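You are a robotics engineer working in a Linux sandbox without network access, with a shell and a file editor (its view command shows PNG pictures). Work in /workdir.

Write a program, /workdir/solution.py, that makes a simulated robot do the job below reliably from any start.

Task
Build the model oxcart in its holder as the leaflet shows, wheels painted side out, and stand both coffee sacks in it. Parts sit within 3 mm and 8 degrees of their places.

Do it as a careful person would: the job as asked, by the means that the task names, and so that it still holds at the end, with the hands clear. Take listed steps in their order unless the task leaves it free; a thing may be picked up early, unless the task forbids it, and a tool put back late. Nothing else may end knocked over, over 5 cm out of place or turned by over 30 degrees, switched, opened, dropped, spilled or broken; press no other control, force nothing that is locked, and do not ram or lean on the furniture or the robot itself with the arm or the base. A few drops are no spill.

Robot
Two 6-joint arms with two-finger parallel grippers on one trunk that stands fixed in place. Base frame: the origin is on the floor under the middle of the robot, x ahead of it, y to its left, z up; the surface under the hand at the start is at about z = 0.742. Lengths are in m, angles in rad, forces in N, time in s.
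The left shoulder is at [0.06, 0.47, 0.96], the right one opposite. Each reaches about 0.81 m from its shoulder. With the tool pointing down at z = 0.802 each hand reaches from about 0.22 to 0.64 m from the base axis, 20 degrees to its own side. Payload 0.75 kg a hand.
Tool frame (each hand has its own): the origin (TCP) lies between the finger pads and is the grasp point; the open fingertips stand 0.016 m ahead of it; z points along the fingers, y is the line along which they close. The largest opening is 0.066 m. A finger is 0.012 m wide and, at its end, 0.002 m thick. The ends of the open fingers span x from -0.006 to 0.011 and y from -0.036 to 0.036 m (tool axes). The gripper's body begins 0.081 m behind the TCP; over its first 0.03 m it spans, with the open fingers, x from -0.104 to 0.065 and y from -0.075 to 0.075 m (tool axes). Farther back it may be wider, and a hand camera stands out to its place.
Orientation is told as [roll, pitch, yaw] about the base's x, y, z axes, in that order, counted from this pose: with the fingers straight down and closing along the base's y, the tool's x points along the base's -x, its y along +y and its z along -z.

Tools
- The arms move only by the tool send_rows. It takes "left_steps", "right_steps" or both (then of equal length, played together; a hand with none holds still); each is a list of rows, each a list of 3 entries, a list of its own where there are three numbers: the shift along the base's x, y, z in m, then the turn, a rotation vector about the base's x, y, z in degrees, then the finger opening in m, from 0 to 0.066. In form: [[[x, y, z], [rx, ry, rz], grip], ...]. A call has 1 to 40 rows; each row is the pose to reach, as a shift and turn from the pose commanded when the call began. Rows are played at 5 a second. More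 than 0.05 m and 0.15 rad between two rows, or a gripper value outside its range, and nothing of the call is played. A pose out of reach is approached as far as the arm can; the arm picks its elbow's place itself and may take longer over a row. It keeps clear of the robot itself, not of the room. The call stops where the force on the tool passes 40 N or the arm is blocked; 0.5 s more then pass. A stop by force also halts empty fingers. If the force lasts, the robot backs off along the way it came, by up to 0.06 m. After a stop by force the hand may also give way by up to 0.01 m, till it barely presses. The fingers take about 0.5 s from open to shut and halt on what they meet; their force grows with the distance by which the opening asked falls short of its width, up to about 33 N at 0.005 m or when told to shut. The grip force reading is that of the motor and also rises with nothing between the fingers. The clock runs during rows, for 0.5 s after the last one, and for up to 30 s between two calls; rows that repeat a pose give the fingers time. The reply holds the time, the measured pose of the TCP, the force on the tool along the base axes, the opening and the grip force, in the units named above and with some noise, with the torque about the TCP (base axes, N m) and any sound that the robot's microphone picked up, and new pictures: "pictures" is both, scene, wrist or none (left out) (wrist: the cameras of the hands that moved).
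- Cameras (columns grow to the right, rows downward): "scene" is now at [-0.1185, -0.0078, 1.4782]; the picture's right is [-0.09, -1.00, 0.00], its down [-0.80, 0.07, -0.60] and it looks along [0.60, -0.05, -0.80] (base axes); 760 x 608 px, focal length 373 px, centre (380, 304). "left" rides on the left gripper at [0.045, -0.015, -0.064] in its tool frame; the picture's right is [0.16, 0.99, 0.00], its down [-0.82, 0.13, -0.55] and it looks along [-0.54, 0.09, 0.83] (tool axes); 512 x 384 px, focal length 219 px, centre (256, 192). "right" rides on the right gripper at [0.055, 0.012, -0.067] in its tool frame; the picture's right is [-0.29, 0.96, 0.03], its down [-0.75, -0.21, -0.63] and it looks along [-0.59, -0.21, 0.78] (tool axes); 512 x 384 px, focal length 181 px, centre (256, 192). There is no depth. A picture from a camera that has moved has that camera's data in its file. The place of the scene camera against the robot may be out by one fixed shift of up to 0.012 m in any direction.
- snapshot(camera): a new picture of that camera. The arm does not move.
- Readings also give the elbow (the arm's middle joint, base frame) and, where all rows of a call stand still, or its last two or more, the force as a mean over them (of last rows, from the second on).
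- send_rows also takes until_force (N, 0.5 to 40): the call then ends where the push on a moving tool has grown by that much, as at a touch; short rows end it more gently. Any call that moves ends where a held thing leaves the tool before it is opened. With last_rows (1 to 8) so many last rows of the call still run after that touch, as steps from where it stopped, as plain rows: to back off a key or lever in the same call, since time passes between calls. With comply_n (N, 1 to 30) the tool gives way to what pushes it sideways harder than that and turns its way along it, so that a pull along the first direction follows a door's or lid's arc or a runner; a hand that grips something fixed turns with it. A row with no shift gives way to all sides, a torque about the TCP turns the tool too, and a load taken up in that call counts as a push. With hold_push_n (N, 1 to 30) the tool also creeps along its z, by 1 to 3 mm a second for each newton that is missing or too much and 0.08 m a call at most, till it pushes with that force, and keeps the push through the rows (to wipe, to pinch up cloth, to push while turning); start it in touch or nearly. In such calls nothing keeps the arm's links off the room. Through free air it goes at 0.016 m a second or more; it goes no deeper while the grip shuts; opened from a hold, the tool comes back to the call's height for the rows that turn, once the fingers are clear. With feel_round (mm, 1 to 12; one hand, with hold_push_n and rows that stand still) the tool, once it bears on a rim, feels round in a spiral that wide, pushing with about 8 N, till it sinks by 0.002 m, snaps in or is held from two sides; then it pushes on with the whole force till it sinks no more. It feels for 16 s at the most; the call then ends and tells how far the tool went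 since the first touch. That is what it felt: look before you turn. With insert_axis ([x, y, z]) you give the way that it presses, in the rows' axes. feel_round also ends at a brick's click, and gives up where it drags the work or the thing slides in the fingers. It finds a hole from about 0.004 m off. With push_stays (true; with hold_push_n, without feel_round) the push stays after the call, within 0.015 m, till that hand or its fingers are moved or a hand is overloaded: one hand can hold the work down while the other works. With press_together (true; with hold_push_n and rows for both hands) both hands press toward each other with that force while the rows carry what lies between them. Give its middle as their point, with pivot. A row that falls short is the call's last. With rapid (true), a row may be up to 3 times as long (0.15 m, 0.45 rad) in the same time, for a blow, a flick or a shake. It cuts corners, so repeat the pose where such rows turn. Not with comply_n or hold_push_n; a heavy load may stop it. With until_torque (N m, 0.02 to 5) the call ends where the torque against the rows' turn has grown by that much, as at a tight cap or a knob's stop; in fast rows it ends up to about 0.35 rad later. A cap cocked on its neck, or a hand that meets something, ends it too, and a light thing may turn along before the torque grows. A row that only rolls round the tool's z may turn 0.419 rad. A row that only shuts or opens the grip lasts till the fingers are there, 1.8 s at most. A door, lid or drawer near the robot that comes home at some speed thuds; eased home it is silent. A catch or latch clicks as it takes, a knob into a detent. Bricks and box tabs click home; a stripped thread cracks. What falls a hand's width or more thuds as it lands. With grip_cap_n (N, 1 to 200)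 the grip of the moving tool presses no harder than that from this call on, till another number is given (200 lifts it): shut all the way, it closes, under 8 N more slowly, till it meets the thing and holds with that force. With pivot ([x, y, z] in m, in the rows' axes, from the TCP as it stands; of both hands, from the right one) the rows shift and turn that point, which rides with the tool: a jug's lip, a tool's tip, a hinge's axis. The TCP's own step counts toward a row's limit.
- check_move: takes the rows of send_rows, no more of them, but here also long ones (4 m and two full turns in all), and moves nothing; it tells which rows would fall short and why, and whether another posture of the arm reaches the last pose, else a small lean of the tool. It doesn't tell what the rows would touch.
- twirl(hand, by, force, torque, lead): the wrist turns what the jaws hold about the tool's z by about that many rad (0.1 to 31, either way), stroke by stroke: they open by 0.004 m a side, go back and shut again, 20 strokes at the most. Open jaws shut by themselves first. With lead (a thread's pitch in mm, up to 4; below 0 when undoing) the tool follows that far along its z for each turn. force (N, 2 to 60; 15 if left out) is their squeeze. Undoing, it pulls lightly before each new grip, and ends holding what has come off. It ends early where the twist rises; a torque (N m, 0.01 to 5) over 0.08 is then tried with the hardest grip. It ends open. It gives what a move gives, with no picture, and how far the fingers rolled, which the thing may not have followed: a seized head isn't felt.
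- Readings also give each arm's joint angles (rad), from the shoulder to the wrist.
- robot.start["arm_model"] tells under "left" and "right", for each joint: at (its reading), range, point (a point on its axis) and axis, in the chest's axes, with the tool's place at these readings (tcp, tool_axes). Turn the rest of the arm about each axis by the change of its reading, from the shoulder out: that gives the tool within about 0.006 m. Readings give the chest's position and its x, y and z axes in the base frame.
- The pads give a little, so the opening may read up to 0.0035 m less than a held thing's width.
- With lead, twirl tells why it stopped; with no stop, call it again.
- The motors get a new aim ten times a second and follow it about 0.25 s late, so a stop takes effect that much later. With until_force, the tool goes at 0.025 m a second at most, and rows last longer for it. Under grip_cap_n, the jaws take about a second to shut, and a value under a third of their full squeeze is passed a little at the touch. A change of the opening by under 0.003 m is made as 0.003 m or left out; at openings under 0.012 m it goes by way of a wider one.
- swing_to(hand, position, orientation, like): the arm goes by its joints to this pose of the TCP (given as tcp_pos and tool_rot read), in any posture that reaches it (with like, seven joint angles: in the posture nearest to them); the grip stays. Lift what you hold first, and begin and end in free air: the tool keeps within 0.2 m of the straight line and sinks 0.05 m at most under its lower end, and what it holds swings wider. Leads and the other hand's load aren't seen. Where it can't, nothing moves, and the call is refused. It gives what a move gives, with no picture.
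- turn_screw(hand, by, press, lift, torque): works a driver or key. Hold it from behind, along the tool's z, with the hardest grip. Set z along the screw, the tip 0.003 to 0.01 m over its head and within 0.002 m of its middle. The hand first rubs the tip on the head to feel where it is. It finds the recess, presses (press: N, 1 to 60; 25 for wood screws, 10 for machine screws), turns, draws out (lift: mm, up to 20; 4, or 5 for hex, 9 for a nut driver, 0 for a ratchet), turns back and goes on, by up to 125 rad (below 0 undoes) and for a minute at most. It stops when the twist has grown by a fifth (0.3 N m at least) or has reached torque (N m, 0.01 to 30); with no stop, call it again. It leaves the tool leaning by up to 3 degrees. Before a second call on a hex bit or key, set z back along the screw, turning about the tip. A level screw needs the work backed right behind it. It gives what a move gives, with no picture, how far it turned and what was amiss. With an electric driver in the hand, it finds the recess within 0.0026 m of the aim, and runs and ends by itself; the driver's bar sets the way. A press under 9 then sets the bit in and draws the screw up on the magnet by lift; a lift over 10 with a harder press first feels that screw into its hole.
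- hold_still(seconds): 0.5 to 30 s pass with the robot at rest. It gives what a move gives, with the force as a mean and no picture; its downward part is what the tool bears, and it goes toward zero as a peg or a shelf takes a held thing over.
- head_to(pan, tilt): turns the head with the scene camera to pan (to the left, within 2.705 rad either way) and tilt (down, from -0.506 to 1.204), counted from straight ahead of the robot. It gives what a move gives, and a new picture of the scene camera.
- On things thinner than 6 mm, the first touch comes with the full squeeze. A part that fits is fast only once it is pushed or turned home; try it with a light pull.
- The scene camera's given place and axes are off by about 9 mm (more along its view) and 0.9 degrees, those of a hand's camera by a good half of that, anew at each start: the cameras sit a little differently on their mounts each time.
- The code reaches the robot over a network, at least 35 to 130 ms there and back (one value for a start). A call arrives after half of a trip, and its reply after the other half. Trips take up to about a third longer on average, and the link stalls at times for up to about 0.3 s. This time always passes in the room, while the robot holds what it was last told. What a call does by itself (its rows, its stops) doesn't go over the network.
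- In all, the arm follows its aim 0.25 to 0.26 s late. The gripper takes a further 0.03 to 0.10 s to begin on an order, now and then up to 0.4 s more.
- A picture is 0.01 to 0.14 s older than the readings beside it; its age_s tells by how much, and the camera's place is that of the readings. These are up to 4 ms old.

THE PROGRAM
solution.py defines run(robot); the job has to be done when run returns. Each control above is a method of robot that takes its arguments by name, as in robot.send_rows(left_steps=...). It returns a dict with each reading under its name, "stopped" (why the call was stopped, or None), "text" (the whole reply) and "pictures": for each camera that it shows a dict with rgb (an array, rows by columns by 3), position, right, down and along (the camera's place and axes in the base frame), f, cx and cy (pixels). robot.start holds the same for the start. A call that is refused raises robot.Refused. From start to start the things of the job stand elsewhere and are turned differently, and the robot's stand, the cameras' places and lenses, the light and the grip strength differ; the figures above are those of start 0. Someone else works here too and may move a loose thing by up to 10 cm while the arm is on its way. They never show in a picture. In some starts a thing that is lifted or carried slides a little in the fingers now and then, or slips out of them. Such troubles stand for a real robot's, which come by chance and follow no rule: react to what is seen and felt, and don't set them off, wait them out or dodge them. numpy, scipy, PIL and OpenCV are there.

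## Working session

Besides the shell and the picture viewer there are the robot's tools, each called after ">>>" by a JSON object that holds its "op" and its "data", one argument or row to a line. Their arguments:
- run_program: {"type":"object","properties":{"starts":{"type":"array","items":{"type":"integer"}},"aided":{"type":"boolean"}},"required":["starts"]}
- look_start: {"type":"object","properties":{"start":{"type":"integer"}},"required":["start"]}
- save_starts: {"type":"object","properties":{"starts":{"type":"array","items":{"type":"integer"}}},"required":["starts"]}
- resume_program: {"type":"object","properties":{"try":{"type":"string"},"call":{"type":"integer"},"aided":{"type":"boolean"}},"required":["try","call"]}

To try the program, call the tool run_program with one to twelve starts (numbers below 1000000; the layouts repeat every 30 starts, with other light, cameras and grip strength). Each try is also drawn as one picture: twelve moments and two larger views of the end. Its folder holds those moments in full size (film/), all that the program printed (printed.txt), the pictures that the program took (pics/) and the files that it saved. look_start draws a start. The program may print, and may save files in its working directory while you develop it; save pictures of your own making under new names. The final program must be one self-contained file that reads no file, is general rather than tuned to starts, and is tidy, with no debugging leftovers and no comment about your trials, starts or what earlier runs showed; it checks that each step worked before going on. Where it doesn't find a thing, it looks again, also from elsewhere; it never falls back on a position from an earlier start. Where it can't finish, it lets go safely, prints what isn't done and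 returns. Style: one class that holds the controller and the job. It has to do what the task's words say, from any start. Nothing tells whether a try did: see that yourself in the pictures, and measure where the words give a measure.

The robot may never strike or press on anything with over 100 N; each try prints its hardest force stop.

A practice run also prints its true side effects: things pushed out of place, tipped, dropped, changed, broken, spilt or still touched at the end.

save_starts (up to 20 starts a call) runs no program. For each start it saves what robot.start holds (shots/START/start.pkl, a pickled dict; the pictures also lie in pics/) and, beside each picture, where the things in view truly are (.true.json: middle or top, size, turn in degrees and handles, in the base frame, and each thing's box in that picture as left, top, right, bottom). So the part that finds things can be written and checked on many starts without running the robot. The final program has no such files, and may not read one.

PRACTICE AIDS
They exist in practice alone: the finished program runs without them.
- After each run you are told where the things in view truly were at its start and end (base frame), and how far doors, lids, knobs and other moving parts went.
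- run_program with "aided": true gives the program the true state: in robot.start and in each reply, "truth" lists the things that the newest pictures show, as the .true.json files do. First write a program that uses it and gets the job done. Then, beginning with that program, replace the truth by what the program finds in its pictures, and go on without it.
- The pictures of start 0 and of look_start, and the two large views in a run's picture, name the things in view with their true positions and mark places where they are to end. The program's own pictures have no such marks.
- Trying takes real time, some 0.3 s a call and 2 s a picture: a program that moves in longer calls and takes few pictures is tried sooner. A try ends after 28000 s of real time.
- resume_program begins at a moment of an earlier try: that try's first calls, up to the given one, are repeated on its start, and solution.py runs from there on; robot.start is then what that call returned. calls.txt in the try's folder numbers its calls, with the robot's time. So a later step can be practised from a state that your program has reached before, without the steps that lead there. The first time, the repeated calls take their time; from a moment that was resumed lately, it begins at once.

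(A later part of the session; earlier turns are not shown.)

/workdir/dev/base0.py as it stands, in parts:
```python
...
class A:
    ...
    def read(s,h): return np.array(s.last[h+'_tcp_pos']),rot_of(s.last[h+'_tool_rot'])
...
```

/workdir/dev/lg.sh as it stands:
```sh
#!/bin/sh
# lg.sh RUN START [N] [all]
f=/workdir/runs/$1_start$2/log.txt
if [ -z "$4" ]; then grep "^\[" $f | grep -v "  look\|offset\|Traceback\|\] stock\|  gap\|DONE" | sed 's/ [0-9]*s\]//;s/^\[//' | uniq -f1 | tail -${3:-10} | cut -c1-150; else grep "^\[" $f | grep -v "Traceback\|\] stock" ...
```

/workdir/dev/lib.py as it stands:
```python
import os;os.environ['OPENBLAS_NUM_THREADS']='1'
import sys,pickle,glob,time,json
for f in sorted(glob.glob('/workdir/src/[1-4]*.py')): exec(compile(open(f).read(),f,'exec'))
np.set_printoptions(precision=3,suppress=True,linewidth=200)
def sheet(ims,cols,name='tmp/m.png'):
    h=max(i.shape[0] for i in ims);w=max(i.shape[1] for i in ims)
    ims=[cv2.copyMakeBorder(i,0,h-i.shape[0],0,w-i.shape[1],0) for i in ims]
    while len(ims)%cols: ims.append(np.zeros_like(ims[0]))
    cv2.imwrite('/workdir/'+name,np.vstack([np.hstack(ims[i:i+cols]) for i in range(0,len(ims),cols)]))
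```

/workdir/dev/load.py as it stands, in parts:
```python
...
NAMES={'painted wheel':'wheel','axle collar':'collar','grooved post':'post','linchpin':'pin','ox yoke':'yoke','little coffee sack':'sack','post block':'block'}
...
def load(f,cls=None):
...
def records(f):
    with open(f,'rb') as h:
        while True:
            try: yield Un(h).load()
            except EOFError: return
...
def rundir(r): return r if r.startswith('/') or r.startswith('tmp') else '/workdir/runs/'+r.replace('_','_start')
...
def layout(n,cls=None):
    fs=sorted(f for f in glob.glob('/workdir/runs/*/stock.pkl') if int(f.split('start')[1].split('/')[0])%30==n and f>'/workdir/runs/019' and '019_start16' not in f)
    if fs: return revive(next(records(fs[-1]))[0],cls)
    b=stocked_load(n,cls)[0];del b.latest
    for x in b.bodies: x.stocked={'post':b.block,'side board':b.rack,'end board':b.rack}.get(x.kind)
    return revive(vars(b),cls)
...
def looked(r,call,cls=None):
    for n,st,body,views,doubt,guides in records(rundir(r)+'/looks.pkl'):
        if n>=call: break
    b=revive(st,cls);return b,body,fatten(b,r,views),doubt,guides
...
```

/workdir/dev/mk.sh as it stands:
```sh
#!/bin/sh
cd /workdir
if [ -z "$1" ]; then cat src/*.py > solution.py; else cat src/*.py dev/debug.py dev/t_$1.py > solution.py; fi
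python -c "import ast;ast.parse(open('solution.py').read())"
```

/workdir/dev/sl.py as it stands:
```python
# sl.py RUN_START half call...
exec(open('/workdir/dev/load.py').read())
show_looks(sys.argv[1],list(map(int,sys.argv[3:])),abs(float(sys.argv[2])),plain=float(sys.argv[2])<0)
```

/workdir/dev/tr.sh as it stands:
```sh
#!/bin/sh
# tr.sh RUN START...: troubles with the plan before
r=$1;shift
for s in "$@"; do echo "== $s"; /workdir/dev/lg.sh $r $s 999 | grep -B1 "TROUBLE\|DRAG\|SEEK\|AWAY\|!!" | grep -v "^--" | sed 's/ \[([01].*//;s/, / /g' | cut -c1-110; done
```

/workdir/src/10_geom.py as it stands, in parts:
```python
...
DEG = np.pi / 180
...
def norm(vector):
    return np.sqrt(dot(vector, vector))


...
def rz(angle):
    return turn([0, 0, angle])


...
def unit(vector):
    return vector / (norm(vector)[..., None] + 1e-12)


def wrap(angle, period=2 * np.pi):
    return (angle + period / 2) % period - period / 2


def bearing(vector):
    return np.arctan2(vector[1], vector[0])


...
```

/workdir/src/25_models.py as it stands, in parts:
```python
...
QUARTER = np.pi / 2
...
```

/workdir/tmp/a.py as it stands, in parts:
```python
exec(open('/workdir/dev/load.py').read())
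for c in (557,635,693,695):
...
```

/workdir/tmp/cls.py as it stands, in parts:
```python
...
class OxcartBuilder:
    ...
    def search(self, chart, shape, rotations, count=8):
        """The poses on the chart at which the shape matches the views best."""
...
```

```bash
cd /workdir && cat > dev/final.py <<'E'
# final.py RUN_START...: true end state in the cart's frame
exec(open('/workdir/dev/load.py').read())
for r in sys.argv[1:]:
    V={}
    for n,st,body,views,*_ in records(rundir(r)+'/looks.pkl'):
        for v in views: V[v.call]=v
    s=st['tuning'][0];T={}
    for c in sorted(V)[-6:]:
        for t in V[c].truth or []:
            k=NAMES.get(t['name'],t['name']);l=T.setdefault(k,[]);l[:]=[u for u in l if norm(np.subtract(u['centre'],t['centre']))>0.01]+[t]
    P=np.array([t['centre'] for t in T['post']]);o=P.mean(0);e=sorted((np.array(t['centre']) for t in T['end board']),key=lambda p:p[0])
    Q=P-o;x=unit(e[1]-e[0]);x=unit((Q*np.sign(Q@x)[:,None]).sum(0)*[1,1,0]);R=rz(bearing(x));a=bearing(x)/DEG
    print(r,'scale %.3f'%s)
    for k in ('wheel','collar','pin','yoke','sack','side board','end board'):
        print('  ',k[:6].ljust(6),' | '.join('%s t%d%s'%(np.round((t['centre']-o)@R*1e3/s,1),t['tilt'],' y%.0f'%(wrap((t['yaw']-a)*DEG,QUARTER)/DEG) if k=='yoke' else '') for t in T.get(k,[])))
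    print('   post',[(round(wrap((t['yaw']-a)*DEG,QUARTER)/DEG),t['tilt']) for t in T['post']])
E
python dev/final.py 026_50 026_83 026_38 026_52 026_49 026_54 026_43
```

```text
026_50 scale 0.925
   wheel  [ -0.3  66.7 -53. ] t90 | [ -0.2 -66.7 -53. ] t90
   collar [ -0.4 -84.  -53. ] t90 | [ -0.2  83.  -53. ] t90
   pin    [-181.9   -0.4  -34.6] t0 | [ -0.4  94.9 -49.7] t5 | [ -0.1 -94.9 -49.7] t4
   yoke   [-181.9   -0.4  -36.8] t0 y-0
   sack   [-26.9  -0.8   8.7] t0
   side b [ 0.9 38.4  2.2] t0 | [  0.8 -37.5   2.2] t0
   end bo [59.9  0.5  2.2] t0 | [-59.3   0.5   2.2] t0
   post [(0, 0), (0, 0), (0, 0), (-2, 0)]
026_83 scale 0.982
   wheel  [ -0.   66.4 -53. ] t90 | [  0.  -66.4 -53. ] t90
   collar [  0.3  83.8 -53. ] t90 | [  0.8 -83.8 -53. ] t90
   pin    [  0.1  95.  -48.9] t4 | [ -0.1 -95.  -48.9] t5 | [-182.9   -0.4  -34.6] t0
   yoke   [-181.9   -0.4  -36.7] t0 y-0
   sack   
   side b [  1.1 -38.9   2. ] t0 | [ 0.8 37.7  2. ] t0
   end bo [60.3  0.5  2. ] t0 | [-60.2   0.5   2. ] t0
   post [(0, 0), (0, 0), (-2, 0), (1, 0)]
026_38 scale 0.961
   wheel  [ -0.5  66.7 -53.1] t90 | [ -0.6 -65.8 -53.1] t90
   collar [ -0.8  83.4 -53.1] t90 | [ -0.3 -82.5 -53.1] t90
   pin    [ -0.6  94.9 -49.9] t5 | [ -0.5 -94.  -49.9] t4 | [-182.1   -0.7  -34.3] t0
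   yoke   [-182.1   -0.7  -36.4] t0 y-1
   sack   [24.6 -1.2  8.3] t0 | [-25.6   0.1   8.3] t0
   side b [-0.4 38.6  2.1] t0 | [  0.4 -38.6   2.1] t0
   end bo [60.   0.5  2.1] t0 | [-60.    0.5   2.1] t0
   post [(-3, 0), (1, 0), (0, 0), (-1, 0)]
026_52 scale 1.016
   wheel  [ -0.1  66.6 -53.2] t90 | [  0.1 -66.6 -53.2] t90
   collar [  0.   83.4 -53.2] t90 | [ -0.  -83.4 -53.2] t90
   pin    [-183.    -0.3  -34.5] t0 | [ -0.2  94.2 -49.2] t4 | [  0.2 -94.2 -49.2] t5
   yoke   [-183.    -0.3  -36.4] t0 y1
   sack   [-26.1   0.2   8.9] t0 | [26.2  0.7  8.9] t0
   side b [ 0. 38.  2.] t0 | [ -1.  -37.9   2. ] t0
   end bo [-59.7   0.5   2. ] t0 | [59.7  0.5  2. ] t0
   post [(1, 0), (0, 0), (-2, 0), (0, 0)]
026_49 scale 0.939
   wheel  [  0.1  66.6 -53.3] t90 | [  0.4 -67.2 -53.3] t90
   collar [ -0.1 -84.2 -53.3] t90 | [ -0.4  84.8 -53.3] t90
   pin    [-182.8   -0.9  -34.1] t0 | [ -0.5  94.5 -49. ] t5 | [ -0. -95. -49.] t4
   yoke   [-181.7   -1.   -36.2] t0 y-0
   sack   [27.1  0.9  9.6] t0
   side b [ -0.1 -38.2   2.1] t0 | [ 0.7 38.7  2.1] t0
   end bo [60.2  0.   2.1] t0 | [-59.6   0.5   2.1] t0
   post [(-1, 0), (-3, 0), (0, 0), (4, 0)]
026_54 scale 1.019
   wheel  [ -0.6  66.5 -53. ] t90 | [ -0.3 -67.5 -53. ] t90
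   collar [ -0.1  83.3 -53. ] t90 | [  0.2 -84.3 -53. ] t90
   pin    [-182.8   -0.2  -34.4] t0 | [ -0.2  95.1 -50.1] t4 | [  0.2 -95.1 -50.1] t4
   yoke   [-182.8   -0.2  -36.3] t0 y0
   sack   
   side b [ -0. -38.   2.] t0 | [ 0. 38.  2.] t0
   end bo [60.5  1.   2. ] t0 | [-59.6   0.    2. ] t0
   post [(0, 0), (-2, 0), (1, 0), (-1, 0)]
026_43 scale 1.012
   wheel  [  0.7  66.7 -52.4] t90 | [ -0.2 -66.7 -52.4] t90
   collar [ -0.4  83.5 -53.3] t90 | [ -0.1 -83.5 -53.3] t90
   pin    [  0.5  95.3 -49.4] t4 | [-182.5   -0.   -34.6] t0 | [  0.  -94.3 -49.4] t3
   yoke   [-181.5   -0.   -36.5] t0 y-1
   sack   [-26.4   1.3   8.9] t0 | [25.9  0.7  8.9] t0
   side b [  0.6 -38.    2. ] t0 | [-0.1 38.   2. ] t0
   end bo [-60.  -1.   2.] t0 | [60.5  0.   2. ] t0
   post [(0, 0), (3, 0), (-1, 0), (-3, 0)]
```

```bash
cd /workdir && for d in runs/02[3-6]_*; do s=${d##*start}; echo "$((s%30)) $d $(grep -c 'is built' $d/printed.txt)"; done | sort -n | awk '{a[$1]=a[$1]" "substr($2,6,3)":"$3} END{for(i=0;i<30;i++) print i":"a[i]}' | paste - - - ; du -sh runs; df -h . | tail -1; dev/mk.sh job; (python dev/fake.py 28 2>&1 | tail -4 | cut -c1-300)
```

```text
0: 023:0	1: 024:0 025:1	2: 024:0 025:1
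3: 024:1	4: 024:1	5:
6:	7: 024:1	8: 026:1
9: 024:0 025:1	10:	11: 024:1
12: 025:1	13: 026:1	14:
15: 025:1	16: 025:1	17: 024:1
18:	19: 026:1	20: 026:1
21:	22: 026:1	23: 025:0 026:1
24: 026:1	25:	26:
27:	28: 025:0 026:0	29:
10G	runs
/dev/vda        252G   12G   70G  15% /
28 []: co~ co~ wh (drag)wh co co pi pi po po po po si si en en yo pi sa sa 451 1285 79
```

>>> {"op": "run_program", "data": {
  "starts": [118,120,125,126,100,104,108,111],
  "aided": true
}}

```text
start 118: the program ran to its end; ended at 1066 s after 343 calls; force stops 0; side effects: none; picture: runs/027_start118/film.png
truly, at the start (base frame, m): painted wheel middle [0.395, 0.136, 0.761], turned -6.0 degrees; axle collar middle [0.318, -0.086, 0.753], turned -84.0 degrees; painted wheel middle [0.311, -0.303, 0.761], turned 10.0 degrees; axle collar middle [0.615, -0.145, 0.753], turned -13.0 degrees; grooved post middle [0.626, 0.179, 0.801], turned 107.0 degrees; grooved post middle [0.641, 0.132, 0.801], turned 107.0 degrees; grooved post middle [0.656, 0.084, 0.801], turned 107.0 degrees; grooved post middle [0.671, 0.037, 0.801], turned -157.0 degrees; linchpin middle [0.458, 0.244, 0.755], turned -100.0 degrees; linchpin middle [0.736, 0.317, 0.755], turned -21.0 degrees; side board middle [0.468, -0.192, 0.785], turned 26.0 degrees; side board middle [0.503, -0.263, 0.785], turned 26.0 degrees; end board middle [0.486, -0.228, 0.785], turned -154.0 degrees; end board middle [0.521, -0.299, 0.785], turned -154.0 degrees; ox yoke middle [0.316, 0.317, 0.76], turned 89.0 degrees; little coffee sack middle [0.419, -0.551, 0.784], turned 7.0 degrees
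truly, at the end (base frame, m): painted wheel middle [0.516, 0.023, 0.807], turned 179.0 degrees; axle collar middle [0.394, 0.332, 0.753], turned -75.0 degrees; painted wheel middle [0.311, -0.303, 0.761], turned 10.0 degrees; axle collar middle [0.349, 0.056, 0.753], turned -71.0 degrees; grooved post middle [0.626, 0.179, 0.801], turned 107.0 degrees; grooved post middle [0.641, 0.132, 0.801], turned 107.0 degrees; grooved post middle [0.656, 0.084, 0.801], turned 107.0 degrees; grooved post middle [0.671, 0.037, 0.801], turned -157.0 degrees; side board middle [0.448, -0.195, 0.785], turned 29.0 degrees; side board middle [0.485, -0.263, 0.785], turned 29.0 degrees; end board middle [0.453, -0.239, 0.785], turned -151.0 degrees; end board middle [0.501, -0.302, 0.785], turned -151.0 degrees; ox yoke middle [0.316, 0.317, 0.76], turned 89.0 degrees; little coffee sack middle [0.419, -0.551, 0.784], turned 7.0 degrees; little coffee sack middle [0.606, -0.46, 0.784], turned 114.0 degrees
co~** co~ wh (drag)(drag)(drag)(drag)(drag)(drag)wh*** FAILED wh*** FAILED wh*** FAILED wh*** FAILED Not done: wheel, collar, collar, pin, pin, post, post, post, post, side board, side board, end board, end board, yoke, pin, sack, sack
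too many troubles
calls 343 clock 1066 real 1703 wait 750 cpu 505

start 120: the program ran to its end; ended at 2245 s after 1144 calls; force stops 0; side effects: none; picture: runs/027_start120/film.png
truly, at the start (base frame, m): painted wheel middle [0.421, 0.247, 0.755], turned -83.0 degrees; axle collar middle [0.341, -0.005, 0.747], turned 93.0 degrees; painted wheel middle [0.375, -0.153, 0.755], turned 58.0 degrees; axle collar middle [0.517, -0.428, 0.747], turned -105.0 degrees; grooved post middle [0.61, 0.362, 0.797], turned 108.0 degrees; grooved post middle [0.626, 0.312, 0.797], turned 110.0 degrees; grooved post middle [0.642, 0.263, 0.797], turned -164.0 degrees; grooved post middle [0.658, 0.214, 0.797], turned 14.0 degrees; linchpin middle [0.37, 0.351, 0.749], turned -84.0 degrees; linchpin middle [0.31, 0.362, 0.749], turned 145.0 degrees; linchpin middle [0.37, 0.03, 0.748], turned -76.0 degrees; side board middle [0.538, -0.175, 0.78], turned 175.0 degrees; side board middle [0.531, -0.257, 0.78], turned 175.0 degrees; end board middle [0.534, -0.216, 0.78], turned 175.0 degrees; end board middle [0.528, -0.299, 0.78], turned 175.0 degrees; ox yoke middle [0.366, 0.09, 0.754], turned -174.0 degrees
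truly, at the end (base frame, m): painted wheel middle [0.54, 0.048, 0.803], turned -179.0 degrees; axle collar middle [0.54, 0.066, 0.803], turned -179.0 degrees; painted wheel middle [0.543, -0.089, 0.803], turned 1.0 degrees; axle collar middle [0.543, -0.107, 0.803], turned 1.0 degrees; grooved post middle [0.603, 0.02, 0.858], turned -175.0 degrees; grooved post middle [0.48, -0.062, 0.858], turned 1.0 degrees; grooved post middle [0.604, -0.059, 0.858], turned 91.0 degrees; grooved post middle [0.478, 0.017, 0.858], turned -87.0 degrees; linchpin middle [0.352, -0.024, 0.822], turned 61.0 degrees; linchpin middle [0.543, -0.119, 0.807], turned -178.0 degrees; linchpin middle [0.539, 0.077, 0.807], turned -87.0 degrees; side board middle [0.543, -0.06, 0.86], turned -178.0 degrees; side board middle [0.54, 0.018, 0.86], turned -179.0 degrees; end board middle [0.604, -0.019, 0.86], turned -89.0 degrees; end board middle [0.478, -0.023, 0.86], turned -89.0 degrees; ox yoke middle [0.353, -0.024, 0.82], turned 91.0 degrees
co~ pi~ wh wh co co pi pi po po po* po si si en en yo pi sa sa*** FAILED sa*** FAILED sa*** FAILED sa*** FAILED Not done: sack
too many troubles
calls 1144 clock 2245 real 2774 wait 1911 cpu 451

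start 125: the program ran to its end; ended at 2246 s after 1044 calls; force stops 0; side effects: none; picture: runs/027_start125/film.png
truly, at the start (base frame, m): painted wheel middle [0.367, 0.285, 0.746], turned 103.0 degrees; axle collar middle [0.343, 0.406, 0.738], turned -76.0 degrees; painted wheel middle [0.257, -0.001, 0.746], turned 23.0 degrees; axle collar middle [0.519, -0.319, 0.738], turned -168.0 degrees; grooved post middle [0.534, 0.418, 0.785], turned 88.0 degrees; grooved post middle [0.533, 0.369, 0.785], turned 88.0 degrees; grooved post middle [0.531, 0.32, 0.785], turned 88.0 degrees; grooved post middle [0.529, 0.271, 0.785], turned 88.0 degrees; linchpin middle [0.536, 0.216, 0.74], turned -82.0 degrees; side board middle [0.453, -0.11, 0.769], turned 2.0 degrees; side board middle [0.456, -0.188, 0.769], turned 2.0 degrees; end board middle [0.454, -0.149, 0.769], turned -179.0 degrees; end board middle [0.457, -0.227, 0.769], turned -178.0 degrees; ox yoke middle [0.302, 0.529, 0.745], turned 46.0 degrees; little coffee sack middle [0.333, -0.363, 0.768], turned -33.0 degrees; little coffee sack middle [0.47, -0.324, 0.768], turned 68.0 degrees
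truly, at the end (base frame, m): painted wheel middle [0.473, 0.151, 0.791], turned 173.0 degrees; painted wheel middle [0.46, 0.022, 0.791], turned 174.0 degrees; axle collar middle [0.459, 0.006, 0.791], turned -5.0 degrees; grooved post middle [0.528, 0.118, 0.843], turned 175.0 degrees; grooved post middle [0.412, 0.129, 0.843], turned -95.0 degrees; grooved post middle [0.405, 0.055, 0.843], turned -10.0 degrees; grooved post middle [0.521, 0.044, 0.843], turned 84.0 degrees; linchpin middle [0.29, 0.103, 0.809], turned -19.0 degrees; linchpin middle [0.475, 0.178, 0.794], turned 12.0 degrees; linchpin middle [0.458, -0.005, 0.794], turned -62.0 degrees; side board middle [0.47, 0.123, 0.845], turned 174.0 degrees; side board middle [0.463, 0.049, 0.845], turned -5.0 degrees; end board middle [0.409, 0.092, 0.845], turned -95.0 degrees; end board middle [0.525, 0.08, 0.845], turned -96.0 degrees; ox yoke middle [0.29, 0.103, 0.807], turned 85.0 degrees; little coffee sack middle [0.491, 0.084, 0.851], turned -177.0 degrees
pi~ pi~ wh wh co co pi pi po po po po si si en en yo pi* FAILED pi sa* sa The oxcart is built.
calls 1044 clock 2246 real 2793 wait 1927 cpu 431

start 126: the program ran to its end; ended at 1740 s after 928 calls; force stops 0; side effects: none; picture: runs/027_start126/film.png
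truly, at the start (base frame, m): painted wheel middle [0.329, 0.129, 0.759], turned -29.0 degrees; axle collar middle [0.35, -0.014, 0.751], turned -153.0 degrees; painted wheel middle [0.456, -0.193, 0.759], turned 4.0 degrees; axle collar middle [0.407, -0.021, 0.751], turned -162.0 degrees; grooved post middle [0.525, 0.287, 0.801], turned 177.0 degrees; grooved post middle [0.518, 0.236, 0.801], turned 81.0 degrees; grooved post middle [0.51, 0.185, 0.801], turned 81.0 degrees; grooved post middle [0.502, 0.135, 0.801], turned 85.0 degrees; linchpin middle [0.562, 0.046, 0.753], turned -20.0 degrees; linchpin middle [0.259, 0.236, 0.753], turned -60.0 degrees; linchpin middle [0.634, 0.076, 0.753], turned -35.0 degrees; side board middle [0.482, -0.327, 0.784], turned -165.0 degrees; side board middle [0.503, -0.407, 0.784], turned -165.0 degrees; end board middle [0.492, -0.367, 0.784], turned -165.0 degrees; end board middle [0.513, -0.447, 0.784], turned -165.0 degrees; ox yoke middle [0.332, 0.344, 0.758], turned 89.0 degrees
truly, at the end (base frame, m): painted wheel middle [0.507, -0.003, 0.807], turned -173.0 degrees; painted wheel middle [0.523, -0.138, 0.807], turned -174.0 degrees; axle collar middle [0.525, -0.156, 0.807], turned 6.0 degrees; grooved post middle [0.572, -0.025, 0.861], turned -176.0 degrees; grooved post middle [0.45, -0.039, 0.861], turned -83.0 degrees; grooved post middle [0.581, -0.103, 0.861], turned 96.0 degrees; grooved post middle [0.458, -0.116, 0.861], turned 5.0 degrees; linchpin middle [0.526, -0.167, 0.81], turned 157.0 degrees; side board middle [0.511, -0.031, 0.863], turned 7.0 degrees; side board middle [0.52, -0.109, 0.863], turned 7.0 degrees; end board middle [0.454, -0.077, 0.863], turned 96.0 degrees; end board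 middle [0.576, -0.065, 0.863], turned -83.0 degrees; ox yoke middle [0.33, -0.092, 0.824], turned -83.0 degrees; little coffee sack middle [0.542, -0.066, 0.871], turned 60.0 degrees; little coffee sack middle [0.489, -0.074, 0.871], turned 14.0 degrees; slotted block middle [0.497, -0.386, 0.757], turned -75.0 degrees
co~ pi~ pi~ wh wh co co pi pi po po po po si si en en yo pi sa sa The oxcart is built.
calls 928 clock 1740 real 2342 wait 1579 cpu 329

start 100: the program ran to its end; ended at 1879 s after 958 calls; force stops 0; side effects: none; picture: runs/027_start100/film.png
truly, at the start (base frame, m): painted wheel middle [0.33, 0.141, 0.744], turned 3.0 degrees; axle collar middle [0.568, 0.091, 0.736], turned 2.0 degrees; painted wheel middle [0.343, -0.155, 0.744], turned 120.0 degrees; axle collar middle [0.592, -0.06, 0.736], turned -95.0 degrees; grooved post middle [0.548, 0.368, 0.783], turned 77.0 degrees; grooved post middle [0.536, 0.32, 0.783], turned 77.0 degrees; grooved post middle [0.525, 0.273, 0.783], turned 77.0 degrees; grooved post middle [0.514, 0.225, 0.783], turned 77.0 degrees; linchpin middle [0.234, 0.096, 0.738], turned 89.0 degrees; side board middle [0.485, -0.178, 0.767], turned -1.0 degrees; side board middle [0.484, -0.256, 0.767], turned -1.0 degrees; end board middle [0.484, -0.217, 0.767], turned 179.0 degrees; end board middle [0.483, -0.295, 0.767], turned 179.0 degrees; ox yoke middle [0.364, 0.383, 0.743], turned 97.0 degrees; little coffee sack middle [0.336, -0.333, 0.766], turned -129.0 degrees; little coffee sack middle [0.455, -0.379, 0.766], turned -146.0 degrees
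truly, at the end (base frame, m): painted wheel middle [0.481, 0.094, 0.789], turned 178.0 degrees; axle collar middle [0.482, 0.11, 0.789], turned -2.0 degrees; painted wheel middle [0.478, -0.036, 0.789], turned -1.0 degrees; axle collar middle [0.477, -0.053, 0.789], turned -2.0 degrees; grooved post middle [0.539, 0.064, 0.841], turned -179.0 degrees; grooved post middle [0.537, -0.01, 0.841], turned 87.0 degrees; grooved post middle [0.422, 0.067, 0.841], turned -90.0 degrees; grooved post middle [0.42, -0.007, 0.841], turned -3.0 degrees; linchpin middle [0.302, 0.033, 0.807], turned 45.0 degrees; linchpin middle [0.482, 0.121, 0.792], turned 71.0 degrees; linchpin middle [0.476, -0.064, 0.792], turned 87.0 degrees; side board middle [0.479, -0.009, 0.842], turned -1.0 degrees; side board middle [0.481, 0.065, 0.842], turned -2.0 degrees; end board middle [0.538, 0.027, 0.842], turned -92.0 degrees; end board middle [0.422, 0.03, 0.842], turned 88.0 degrees; ox yoke middle [0.303, 0.033, 0.805], turned 88.0 degrees
co~ co~ wh wh co co pi pi po po po po si si en en yo pi sa sa The oxcart is built.
calls 958 clock 1880 real 2439 wait 1680 cpu 328

start 104: the program ran to its end; ended at 1996 s after 996 calls; force stops 0; side effects: none; picture: runs/027_start104/film.png
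truly, at the start (base frame, m): painted wheel middle [0.351, 0.146, 0.756], turned -23.0 degrees; axle collar middle [0.371, -0.068, 0.748], turned -160.0 degrees; painted wheel middle [0.376, -0.211, 0.756], turned -69.0 degrees; axle collar middle [0.332, -0.003, 0.748], turned 64.0 degrees; grooved post middle [0.548, 0.345, 0.8], turned 89.0 degrees; grooved post middle [0.547, 0.291, 0.8], turned 89.0 degrees; grooved post middle [0.546, 0.237, 0.8], turned 89.0 degrees; grooved post middle [0.545, 0.184, 0.8], turned 89.0 degrees; linchpin middle [0.657, 0.305, 0.75], turned 119.0 degrees; linchpin middle [0.365, 0.269, 0.75], turned 130.0 degrees; linchpin middle [0.626, 0.117, 0.75], turned 76.0 degrees; side board middle [0.518, -0.16, 0.782], turned -163.0 degrees; side board middle [0.543, -0.243, 0.782], turned -163.0 degrees; end board middle [0.53, -0.201, 0.782], turned -163.0 degrees; end board middle [0.556, -0.284, 0.782], turned -163.0 degrees; ox yoke middle [0.319, 0.379, 0.755], turned -111.0 degrees
truly, at the end (base frame, m): painted wheel middle [0.536, 0.082, 0.806], turned -179.0 degrees; axle collar middle [0.539, -0.078, 0.806], turned 1.0 degrees; painted wheel middle [0.539, -0.06, 0.806], turned -179.0 degrees; axle collar middle [0.535, 0.1, 0.806], turned -179.0 degrees; grooved post middle [0.602, -0.028, 0.863], turned 92.0 degrees; grooved post middle [0.601, 0.054, 0.863], turned -178.0 degrees; grooved post middle [0.472, 0.051, 0.863], turned -85.0 degrees; grooved post middle [0.474, -0.031, 0.863], turned 1.0 degrees; linchpin middle [0.341, 0.007, 0.826], turned 77.0 degrees; linchpin middle [0.539, -0.091, 0.81], turned 59.0 degrees; linchpin middle [0.534, 0.113, 0.81], turned 61.0 degrees; side board middle [0.537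, 0.052, 0.865], turned -179.0 degrees; side board middle [0.539, -0.029, 0.865], turned -179.0 degrees; end board middle [0.473, 0.01, 0.865], turned -89.0 degrees; end board middle [0.601, 0.014, 0.865], turned -89.0 degrees; ox yoke middle [0.341, 0.007, 0.824], turned -89.0 degrees
co~ pi~ wh wh co co pi pi po po po po si si en en yo pi sa* sa The oxcart is built.
calls 996 clock 1996 real 2579 wait 1721 cpu 376

start 108: the program ran to its end; ended at 1937 s after 956 calls; force stops 0; side effects: none; picture: runs/027_start108/film.png
truly, at the start (base frame, m): painted wheel middle [0.365, 0.174, 0.744], turned 112.0 degrees; axle collar middle [0.556, -0.084, 0.737], turned -126.0 degrees; painted wheel middle [0.316, -0.17, 0.744], turned 89.0 degrees; axle collar middle [0.248, -0.347, 0.737], turned 2.0 degrees; grooved post middle [0.579, 0.348, 0.784], turned -14.0 degrees; grooved post middle [0.571, 0.299, 0.784], turned 80.0 degrees; grooved post middle [0.563, 0.251, 0.784], turned 80.0 degrees; grooved post middle [0.555, 0.202, 0.784], turned 80.0 degrees; linchpin middle [0.465, 0.345, 0.738], turned -163.0 degrees; linchpin middle [0.669, 0.273, 0.738], turned -155.0 degrees; linchpin middle [0.57, 0.12, 0.738], turned -97.0 degrees; side board middle [0.431, -0.214, 0.768], turned 19.0 degrees; side board middle [0.457, -0.288, 0.768], turned 19.0 degrees; end board middle [0.444, -0.251, 0.768], turned -161.0 degrees; end board middle [0.47, -0.326, 0.768], turned -161.0 degrees; ox yoke middle [0.466, 0.447, 0.743], turned -101.0 degrees
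truly, at the end (base frame, m): painted wheel middle [0.508, 0.057, 0.79], turned -6.0 degrees; painted wheel middle [0.494, -0.072, 0.79], turned -6.0 degrees; axle collar middle [0.493, -0.088, 0.79], turned -5.0 degrees; grooved post middle [0.439, -0.039, 0.842], turned -6.0 degrees; grooved post middle [0.446, 0.036, 0.842], turned -96.0 degrees; grooved post middle [0.564, 0.024, 0.842], turned 173.0 degrees; grooved post middle [0.556, -0.051, 0.842], turned 84.0 degrees; linchpin middle [0.323, 0.01, 0.808], turned -9.0 degrees; linchpin middle [0.492, -0.1, 0.793], turned -159.0 degrees; linchpin middle [0.511, 0.085, 0.793], turned 40.0 degrees; side board middle [0.505, 0.03, 0.844], turned -6.0 degrees; side board middle [0.498, -0.044, 0.844], turned 174.0 degrees; end board middle [0.443, -0.001, 0.844], turned 84.0 degrees; end board middle [0.559, -0.014, 0.844], turned 84.0 degrees; ox yoke middle [0.323, 0.01, 0.806], turned -96.0 degrees; little coffee sack middle [0.477, -0.004, 0.851], turned -118.0 degrees
co~ pi~ wh wh co co pi pi po po po po si si en en yo pi sa sa The oxcart is built.
calls 956 clock 1937 real 2444 wait 1728 cpu 304

start 111: the program ran to its end; ended at 2037 s after 1059 calls; force stops 1, the hardest at 54 N; side effects: none; picture: runs/027_start111/film.png
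truly, at the start (base frame, m): painted wheel middle [0.381, 0.138, 0.752], turned -78.0 degrees; axle collar middle [0.308, 0.001, 0.744], turned -121.0 degrees; painted wheel middle [0.304, -0.322, 0.752], turned -26.0 degrees; axle collar middle [0.355, -0.146, 0.744], turned -41.0 degrees; grooved post middle [0.585, 0.29, 0.791], turned -66.0 degrees; grooved post middle [0.6, 0.244, 0.791], turned 20.0 degrees; grooved post middle [0.616, 0.199, 0.791], turned 103.0 degrees; grooved post middle [0.631, 0.153, 0.791], turned 109.0 degrees; linchpin middle [0.391, -0.026, 0.754], turned -97.0 degrees; linchpin middle [0.434, 0.328, 0.746], turned -133.0 degrees; linchpin middle [0.312, 0.278, 0.746], turned -65.0 degrees; side board middle [0.51, -0.233, 0.775], turned 10.0 degrees; side board middle [0.523, -0.309, 0.775], turned 10.0 degrees; end board middle [0.516, -0.271, 0.775], turned -170.0 degrees; end board middle [0.529, -0.347, 0.775], turned -170.0 degrees; ox yoke middle [0.468, 0.398, 0.751], turned -178.0 degrees
truly, at the end (base frame, m): painted wheel middle [0.514, 0.006, 0.796], turned 178.0 degrees; axle collar middle [0.515, 0.023, 0.796], turned -3.0 degrees; painted wheel middle [0.509, -0.121, 0.796], turned -2.0 degrees; axle collar middle [0.508, -0.137, 0.796], turned -2.0 degrees; grooved post middle [0.568, -0.096, 0.847], turned 85.0 degrees; grooved post middle [0.455, -0.019, 0.847], turned -90.0 degrees; grooved post middle [0.57, -0.023, 0.847], turned 177.0 degrees; grooved post middle [0.452, -0.092, 0.847], turned -2.0 degrees; linchpin middle [0.515, 0.034, 0.8], turned -59.0 degrees; linchpin middle [0.508, -0.148, 0.8], turned 146.0 degrees; linchpin middle [0.337, -0.051, 0.814], turned -2.0 degrees; side board middle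 [0.513, -0.021, 0.849], turned -2.0 degrees; side board middle [0.51, -0.094, 0.849], turned 178.0 degrees; end board middle [0.569, -0.06, 0.849], turned -91.0 degrees; end board middle [0.454, -0.056, 0.849], turned 87.0 degrees; ox yoke middle [0.337, -0.051, 0.812], turned -92.0 degrees
co~ pi~** wh wh co co pi pi* po po po po si si* FAILED si en en yo pi sa sa The oxcart is built.
calls 1059 clock 2037 real 2578 wait 1877 cpu 313
```

```bash
cd /workdir && dev/tr.sh 027 118 120 125 104 111 | cut -c1-170
```

```text
== 118
67 PLAN 2 collar aside pR33>lR33>pL22>fL-69 [616.4 -155.3 749.6]
70 TROUBLE the collar isn't where it was
77 SEEK collar True ([678.7 -153.4 749.5] [-0.0 -0.0 1.0])
77 PLAN 2 collar aside pR-44>lR-44>pL22>fL-69 [678.7 -153.4 749.5]
88 TROUBLE the fingers missed the collar
164 PLAN 1 wheel  pR11>fR-79 [310.3 -308.4 748.7]
164 DRAG rack dR20 [476.9 -217.8 749.5] [-24.2 -14.0 0.0]
192 SEEK rack True ([486.6 -260.6 749.7] [0.0 0.0 1.0])
192 PLAN 1 wheel  pR11>fR-79 [310.3 -308.4 748.7]
192 DRAG rack dR11 [486.6 -260.6 749.7] [-16.0 0.0 0.0]
211 SEEK rack True ([484.2 -259.8 749.8] [0.0 0.0 1.0])
211 PLAN 1 wheel  pR11>fR-79 [310.3 -308.4 748.7]
211 DRAG rack dR5 [484.2 -259.8 749.8] [-16.0 0.0 0.0]
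229 SEEK rack True ([482.6 -258.3 749.9] [0.0 0.0 1.0])
229 PLAN 1 wheel  pR11>fR-79 [310.3 -308.4 748.7]
229 DRAG rack dR7 [482.6 -258.3 749.9] [-16.0 0.0 0.0]
247 SEEK rack True ([481.1 -257.3 749.7] [0.0 0.0 1.0])
247 PLAN 1 wheel  pR11>fR-79 [310.3 -308.4 748.7]
247 DRAG rack dR4 [481.1 -257.3 749.7] [-16.0 0.0 0.0]
265 SEEK rack True ([482.0 -257.5 750.1] [-0.0 0.0 1.0])
265 PLAN 1 wheel  pR11>fR-79 [310.3 -308.4 748.7]
265 DRAG rack dR45 [482.0 -257.5 750.1] [-16.0 0.0 0.0]
283 SEEK rack True ([475.2 -256.5 749.6] [0.0 0.0 1.0])
283 PLAN 1 wheel  pR11>fR-79 [310.3 -308.4 748.7]
283 TROUBLE no way to reach the rack
283 PLAN 1 wheel  pR11>fR-79 [310.3 -308.4 748.7]
283 TROUBLE no way to reach the rack
283 PLAN 1 wheel  pR11>fR-79 [310.3 -308.4 748.7]
283 TROUBLE no way to reach the rack
283 FAILED wheel
298 SEEK wheel True ([310.5 -308.7 748.5] [-0.0 -0.0 1.0])
298 PLAN 1 wheel  pR11>fR-79 [310.5 -308.7 748.5]
298 TROUBLE no way to reach the rack
298 PLAN 1 wheel  pR11>fR-79 [310.5 -308.7 748.5]
298 TROUBLE no way to reach the rack
298 PLAN 1 wheel  pR11>fR-79 [310.5 -308.7 748.5]
298 TROUBLE no way to reach the rack
298 FAILED wheel
313 SEEK wheel True ([310.3 -308.7 748.2] [-0.0 -0.0 1.0])
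313 PLAN 1 wheel  pR11>fR-79 [310.3 -308.7 748.2]
313 TROUBLE no way to reach the rack
313 PLAN 1 wheel  pR11>fR-79 [310.3 -308.7 748.2]
313 TROUBLE no way to reach the rack
313 PLAN 1 wheel  pR11>fR-79 [310.3 -308.7 748.2]
313 TROUBLE no way to reach the rack
313 FAILED wheel
327 SEEK wheel True ([310.4 -308.9 748.3] [-0.0 -0.0 1.0])
327 PLAN 1 wheel  pR11>fR-79 [310.4 -308.9 748.3]
327 TROUBLE no way to reach the rack
327 PLAN 1 wheel  pR11>fR-79 [310.4 -308.9 748.3]
327 TROUBLE no way to reach the rack
327 PLAN 1 wheel  pR11>fR-79 [310.4 -308.9 748.3]
327 TROUBLE no way to reach the rack
327 FAILED wheel
342 SEEK wheel True ([310.9 -308.5 748.9] [-0.0 -0.0 1.0])
342 PLAN 1 wheel  pR11>fR-79 [310.9 -308.5 748.9]
342 TROUBLE no way to reach the rack
== 120
484 PLAN 8 post  fL31 [661.5 206.7 799.1]
491 TROUBLE the post's grooves lie otherwise
866 PLAN 17 sack  pR33>fR33 [426.4 -456.3 742.3]
870 TROUBLE the sack isn't where it was
877 SEEK sack True ([427.1 -457.2 741.2] [0.0 -0.0 1.0])
877 PLAN 17 sack  pR33>fR33 [427.1 -457.2 741.2]
882 TROUBLE the sack isn't where it was
890 SEEK sack True ([427.2 -456.8 741.0] [0.0 -0.0 1.0])
890 PLAN 17 sack  pR33>fR33 [427.2 -456.8 741.0]
895 TROUBLE the sack isn't where it was
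896 FAILED sack
903 SEEK sack True ([426.7 -456.3 741.1] [0.0 -0.0 1.0])
903 PLAN 17 sack  pR34>fR33 [426.7 -456.3 741.1]
908 TROUBLE the sack isn't where it was
916 SEEK sack True ([426.4 -457.7 741.4] [0.0 0.0 1.0])
916 PLAN 17 sack  pR34>fR33 [426.4 -457.7 741.4]
921 TROUBLE the sack isn't where it was
929 SEEK sack True ([428.2 -456.1 740.2] [-0.0 -0.0 1.0])
929 PLAN 17 sack  pR33>fR33 [428.2 -456.1 740.2]
934 TROUBLE the sack isn't where it was
935 FAILED sack
942 SEEK sack True ([427.1 -457.8 741.4] [0.0 0.0 1.0])
942 PLAN 17 sack  pR33>fR33 [427.1 -457.8 741.4]
947 TROUBLE the sack isn't where it was
955 SEEK sack True ([428.3 -455.6 740.2] [-0.0 -0.0 1.0])
955 PLAN 17 sack  pR32>fR33 [428.3 -455.6 740.2]
960 TROUBLE the sack isn't where it was
968 SEEK sack True ([426.5 -456.7 741.6] [0.0 -0.0 1.0])
968 PLAN 17 sack  pR34>fR33 [426.5 -456.7 741.6]
973 TROUBLE the sack isn't where it was
974 FAILED sack
1036 SEEK sack True ([426.9 -456.3 742.3] [0.0 -0.0 1.0])
1036 PLAN 17 sack  pR33>fR33 [426.9 -456.3 742.3]
1039 TROUBLE the sack isn't where it was
1046 SEEK sack True ([426.7 -456.6 741.5] [0.0 -0.0 1.0])
1046 PLAN 17 sack  pR33>fR33 [426.7 -456.6 741.5]
1051 TROUBLE the sack isn't where it was
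1115 SEEK sack True ([426.9 -453.8 741.7] [-0.0 -0.0 1.0])
1115 PLAN 17 sack  pR33>fR33 [426.9 -453.8 741.7]
1118 TROUBLE the sack isn't where it was
1118 FAILED sack
1125 SEEK sack True ([427.9 -456.5 740.8] [-0.0 -0.0 1.0])
1125 PLAN 17 sack  pR33>fR33 [427.9 -456.5 740.8]
1130 TROUBLE the sack isn't where it was
1138 SEEK sack True ([426.7 -456.7 741.0] [0.0 -0.0 1.0])
1138 PLAN 17 sack  pR34>fR33 [426.7 -456.7 741.0]
1143 TROUBLE the sack isn't where it was
== 125
761 PLAN 15 pin  fL-58 [699.9 314.0 768.8]
792 TROUBLE the pin has turned in the fingers
825 PLAN 16 sack  pR45>fR44 [333.4 -362.2 733.3]
829 TROUBLE the sack isn't where it was
892 SEEK sack True ([236.4 -367.1 734.0] [-0.0 -0.0 1.0])
== 104
822 PLAN 16 sack  fR44 [665.9 -254.3 777.8]
864 TROUBLE the sack isn't in its place
== 111
85 PLAN 4 pin aside pL-50>lL-44>pL11>fL-79d4 [389.6 -27.0 752.1]
94 !! send_rows stopped in row 1 (left hand): the force on the tool passed its limit at 54 N (the readings are
96 TROUBLE stopped in row 1 (left hand): the force on the tool passed its limit at 54 N (the readings are from
97 PLAN 4 pin aside pL-51>lL-44>pL11>fL-79d4 [388.5 -26.0 752.6]
100 TROUBLE the pin isn't where it was
114 SEEK pin True ([404.4 -7.8 745.5] [-1.0 0.1 -0.0])
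364 PLAN 5 pin  pL0>lL0>pR33>fR-57d4 [437.2 328.8 743.6]
368 TROUBLE the pin isn't where it was
376 SEEK pin True ([366.8 374.8 744.8] [-0.7 0.7 0.0])
707 PLAN 11 side board  fR8 [521.6 -311.6 780.7]
719 TROUBLE out of reach
```

```bash
cd /workdir && dev/lg.sh 027 120 866 900 | cut -c1-190; python dev/sl.py 027_120 70 870 877 882 1039; cp tmp/m.png tmp/m1.png; python - <<'E'
import cv2,numpy as np
a=cv2.imread('/workdir/tmp/m1.png');b=cv2.imread('/workdir/runs/027_start120/v/870.png')[...,::-1];c=cv2.imread('/workdir/runs/027_start120/v/882.png')[...,::-1]
w=np.zeros((384,a.shape[1],3),np.uint8);w[:,:512]=b;w[:,512:1024]=c;cv2.imwrite('/workdir/tmp/m.png',np.vstack([a,w]))
E
```

```text
866 offset [1.3 0.4 0.2]
866 offset [1.3 0.4 0.2]
866 look sack 0.91/0.59 lS62:0.9 lC170:0.7 rS117:0.9 rC54:0.6 d [-0.2 0.6 0.0 0.0 0.2 0.9] w [-0.2 0.6 0.0]
866 offset [1.2 0.5 0.7]
866 DONE sack
866 PLAN 17 sack  pR33>fR33 [426.4 -456.3 742.3]
870 look sack 0.45/0.18 rS140:0.4 rC0:0.0 d [0.0 0.0 0.0 0.0 0.0 0.0] w [0.0 0.0 0.0]
870 TROUBLE the sack isn't where it was
877 SEEK sack True ([427.1 -457.2 741.2] [0.0 -0.0 1.0]) [(0.68 353) (0.36 349) (0.2 226) (0.21 361) (0.5 238)]
877 PLAN 17 sack  pR33>fR33 [427.1 -457.2 741.2]
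880 look sack 0.47/0.19 rS138:0.5 rC0:0.0 d [-1.1 -0.6 -0.7 0.0 -0.6 1.5] w [-1.1 -0.6 -0.7]
882 look sack 0.43/0.18 rS138:0.5 rC0:0.0 rS151:0.4 rC0:0.0 d [0.0 0.0 0.0 0.0 0.0 0.0] w [0.0 0.0 0.0]
882 TROUBLE the sack isn't where it was
890 look sack 0.71/0.39 rS122:0.7 rC137:0.6 rS122:0.6 rC0:0.0 rS130:0.8 rC0:0.0 d [0.1 0.6 0.3 0.0 -0.1 -0.4] w [0.1 0.6 0.3]
890 SEEK sack True ([427.2 -456.8 741.0] [0.0 -0.0 1.0]) [(0.68 353) (0.36 349) (0.2 226) (0.21 361) (0.5 238)]
890 PLAN 17 sack  pR33>fR33 [427.2 -456.8 741.0]
893 look sack 0.46/0.19 rS139:0.5 rC0:0.0 d [-1.0 -0.7 -0.8 0.1 -0.6 0.0] w [-1.0 -0.7 -0.8]
895 look sack 0.43/0.17 rS139:0.5 rC0:0.0 rS151:0.4 rC0:0.0 d [0.0 0.0 0.0 0.0 0.0 0.0] w [0.0 0.0 0.0]
895 TROUBLE the sack isn't where it was
896 FAILED sack
```

View /workdir/tmp/m.png

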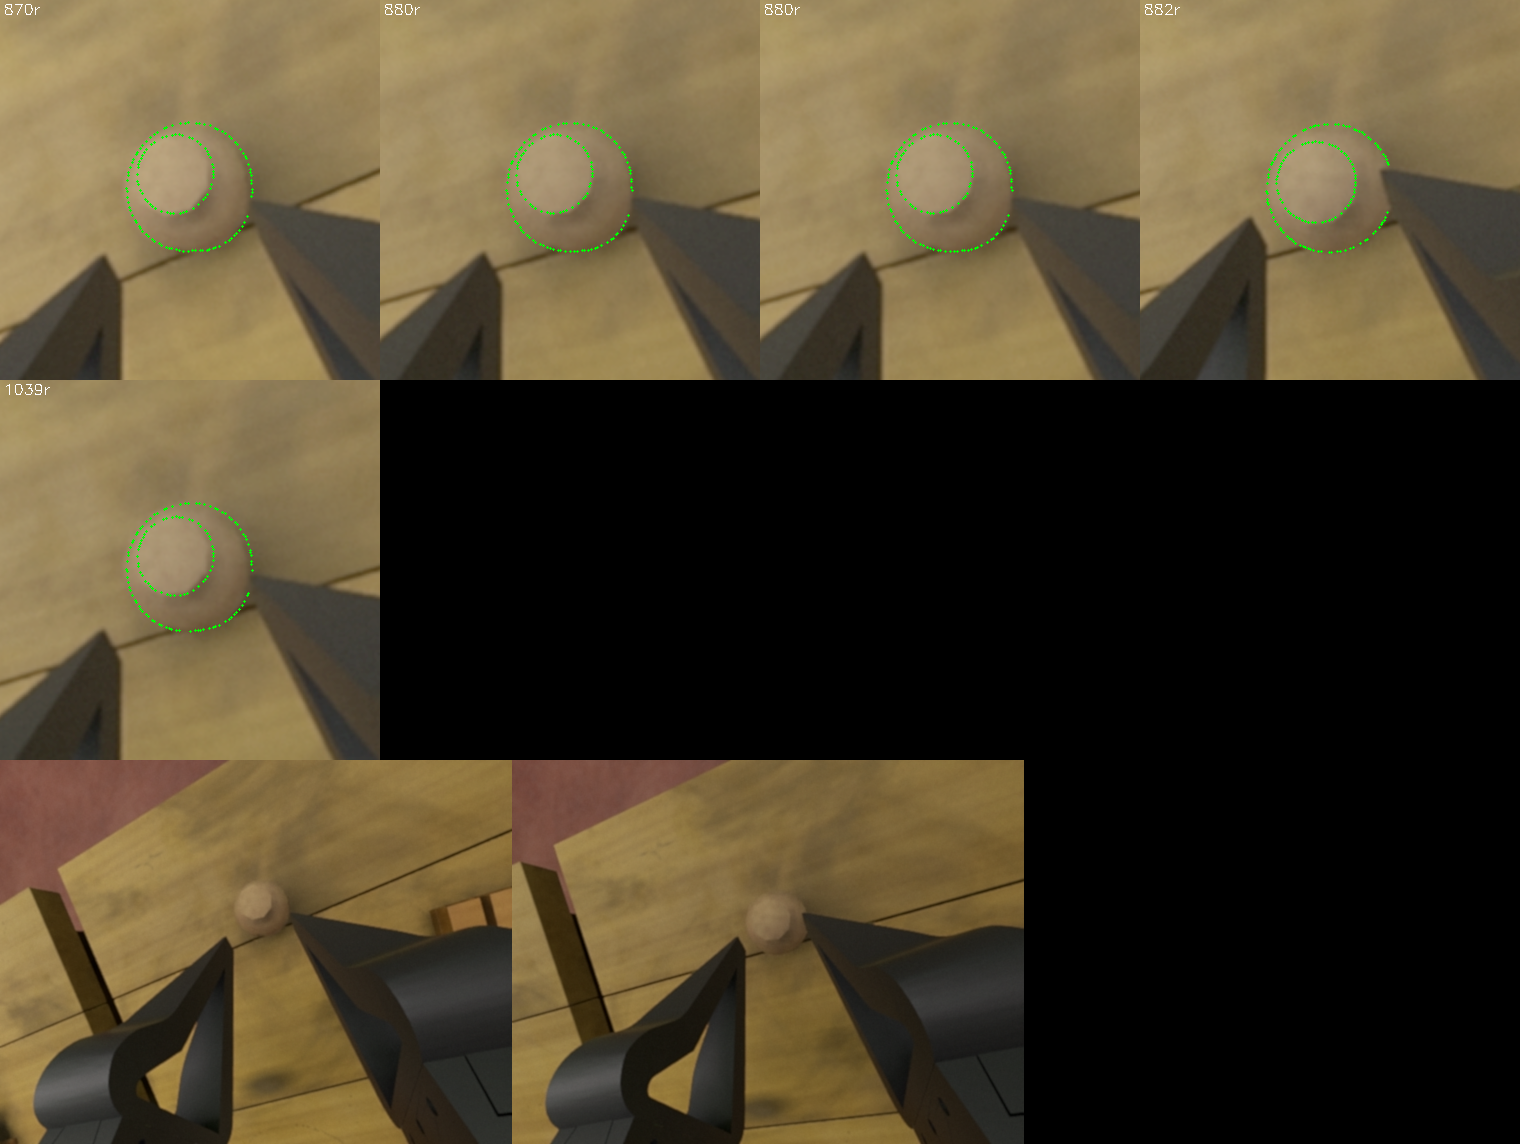

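```bash
cd /workdir && cat > tmp/a.py <<'E'
import glob,re,collections,numpy as np
low=collections.defaultdict(list)
for f in sorted(glob.glob('runs/02[3-7]_*/log.txt')):
    L=open(f).read().split('\n');plan=None;last=None
    for i,l in enumerate(L):
        if 'PLAN' in l and re.search(r'\[([-\d.]+), ([-\d.]+), ([-\d.]+)\]$',l): plan=np.array(re.search(r'\[([-\d.]+), ([-\d.]+), ([-\d.]+)\]$',l).groups(),float)
        m=re.search(r'look (\w+) +([\d.]+)/([\d.]+)',l)
        if m:
            last=m.groups()
            if 'TROUBLE' not in L[i+1]: low[last[0]].append(float(last[1]))
        if "where it was" in l or "show in the hand" in l:
            s=[x for x in L[i:i+8] if 'SEEK' in x]
            d=np.array(re.search(r'\(\[([-\d.]+), ([-\d.]+), ([-\d.]+)\]',s[0]).groups(),float)-plan if s and re.search(r'\(\[',s[0]) else np.zeros(3)
            if '027_start120' not in f: print(f[5:-8],last,'hand' if 'hand' in l else '',round(np.linalg.norm(d)),end=' ; ')
print()
for k,v in low.items(): print(k,len(v),np.percentile(v,[0,.5,2,10,50]).round(2))
E
python tmp/a.py
```

```text
024_start31 ('pin', '0.41', '0.26') hand 0 ; 024_start31 ('pin', '0.40', '0.25') hand 0 ; 024_start31 ('pin', '0.43', '0.23') hand 0 ; 024_start31 ('pin', '0.44', '0.23') hand 0 ; 024_start34 ('coll', '0.02', '0.01')  62 ; 024_start69 ('post', '0.81', '0.34') hand 0 ; 024_start71 ('coll', '0.36', '0.18')  23 ; 024_start77 ('whee', '0.14', '0.08')  63 ; 025_start42 ('pin', '0.04', '0.01')  93 ; 025_start46 ('pin', '0.01', '0.01')  75 ; 025_start58 ('post', '0.11', '0.03')  33 ; 025_start62 ('yoke', '0.19', '0.07')  72 ; 025_start99 ('coll', '0.17', '0.09')  80 ; 025_start99 ('pin', '0.45', '0.22') hand 0 ; 026_start38 ('yoke', '0.07', '0.03')  22 ; 026_start52 ('sack', '0.07', '0.03')  68 ; 026_start54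 ('coll', '0.02', '0.01')  96 ; 027_start111 ('pin', '0.31', '0.10')  25 ; 027_start111 ('pin', '0.06', '0.03')  84 ; 027_start118 ('coll', '0.15', '0.09')  62 ; 027_start125 ('sack', '0.18', '0.08')  97 ; 
coll 931 [0.54 0.63 0.69 0.8  0.89]
whee 659 [0.58 0.64 0.7  0.76 0.9 ]
rack 26 [0.78 0.78 0.79 0.82 0.86]
pin 1367 [0.25 0.41 0.53 0.64 0.86]
post 1461 [0.12 0.6  0.67 0.78 0.95]
side 659 [0.5  0.62 0.67 0.75 0.86]
end 678 [0.61 0.66 0.7  0.78 0.87]
yoke 347 [0.7  0.72 0.74 0.8  0.92]
sack 638 [0.46 0.46 0.54 0.71 0.88]
```

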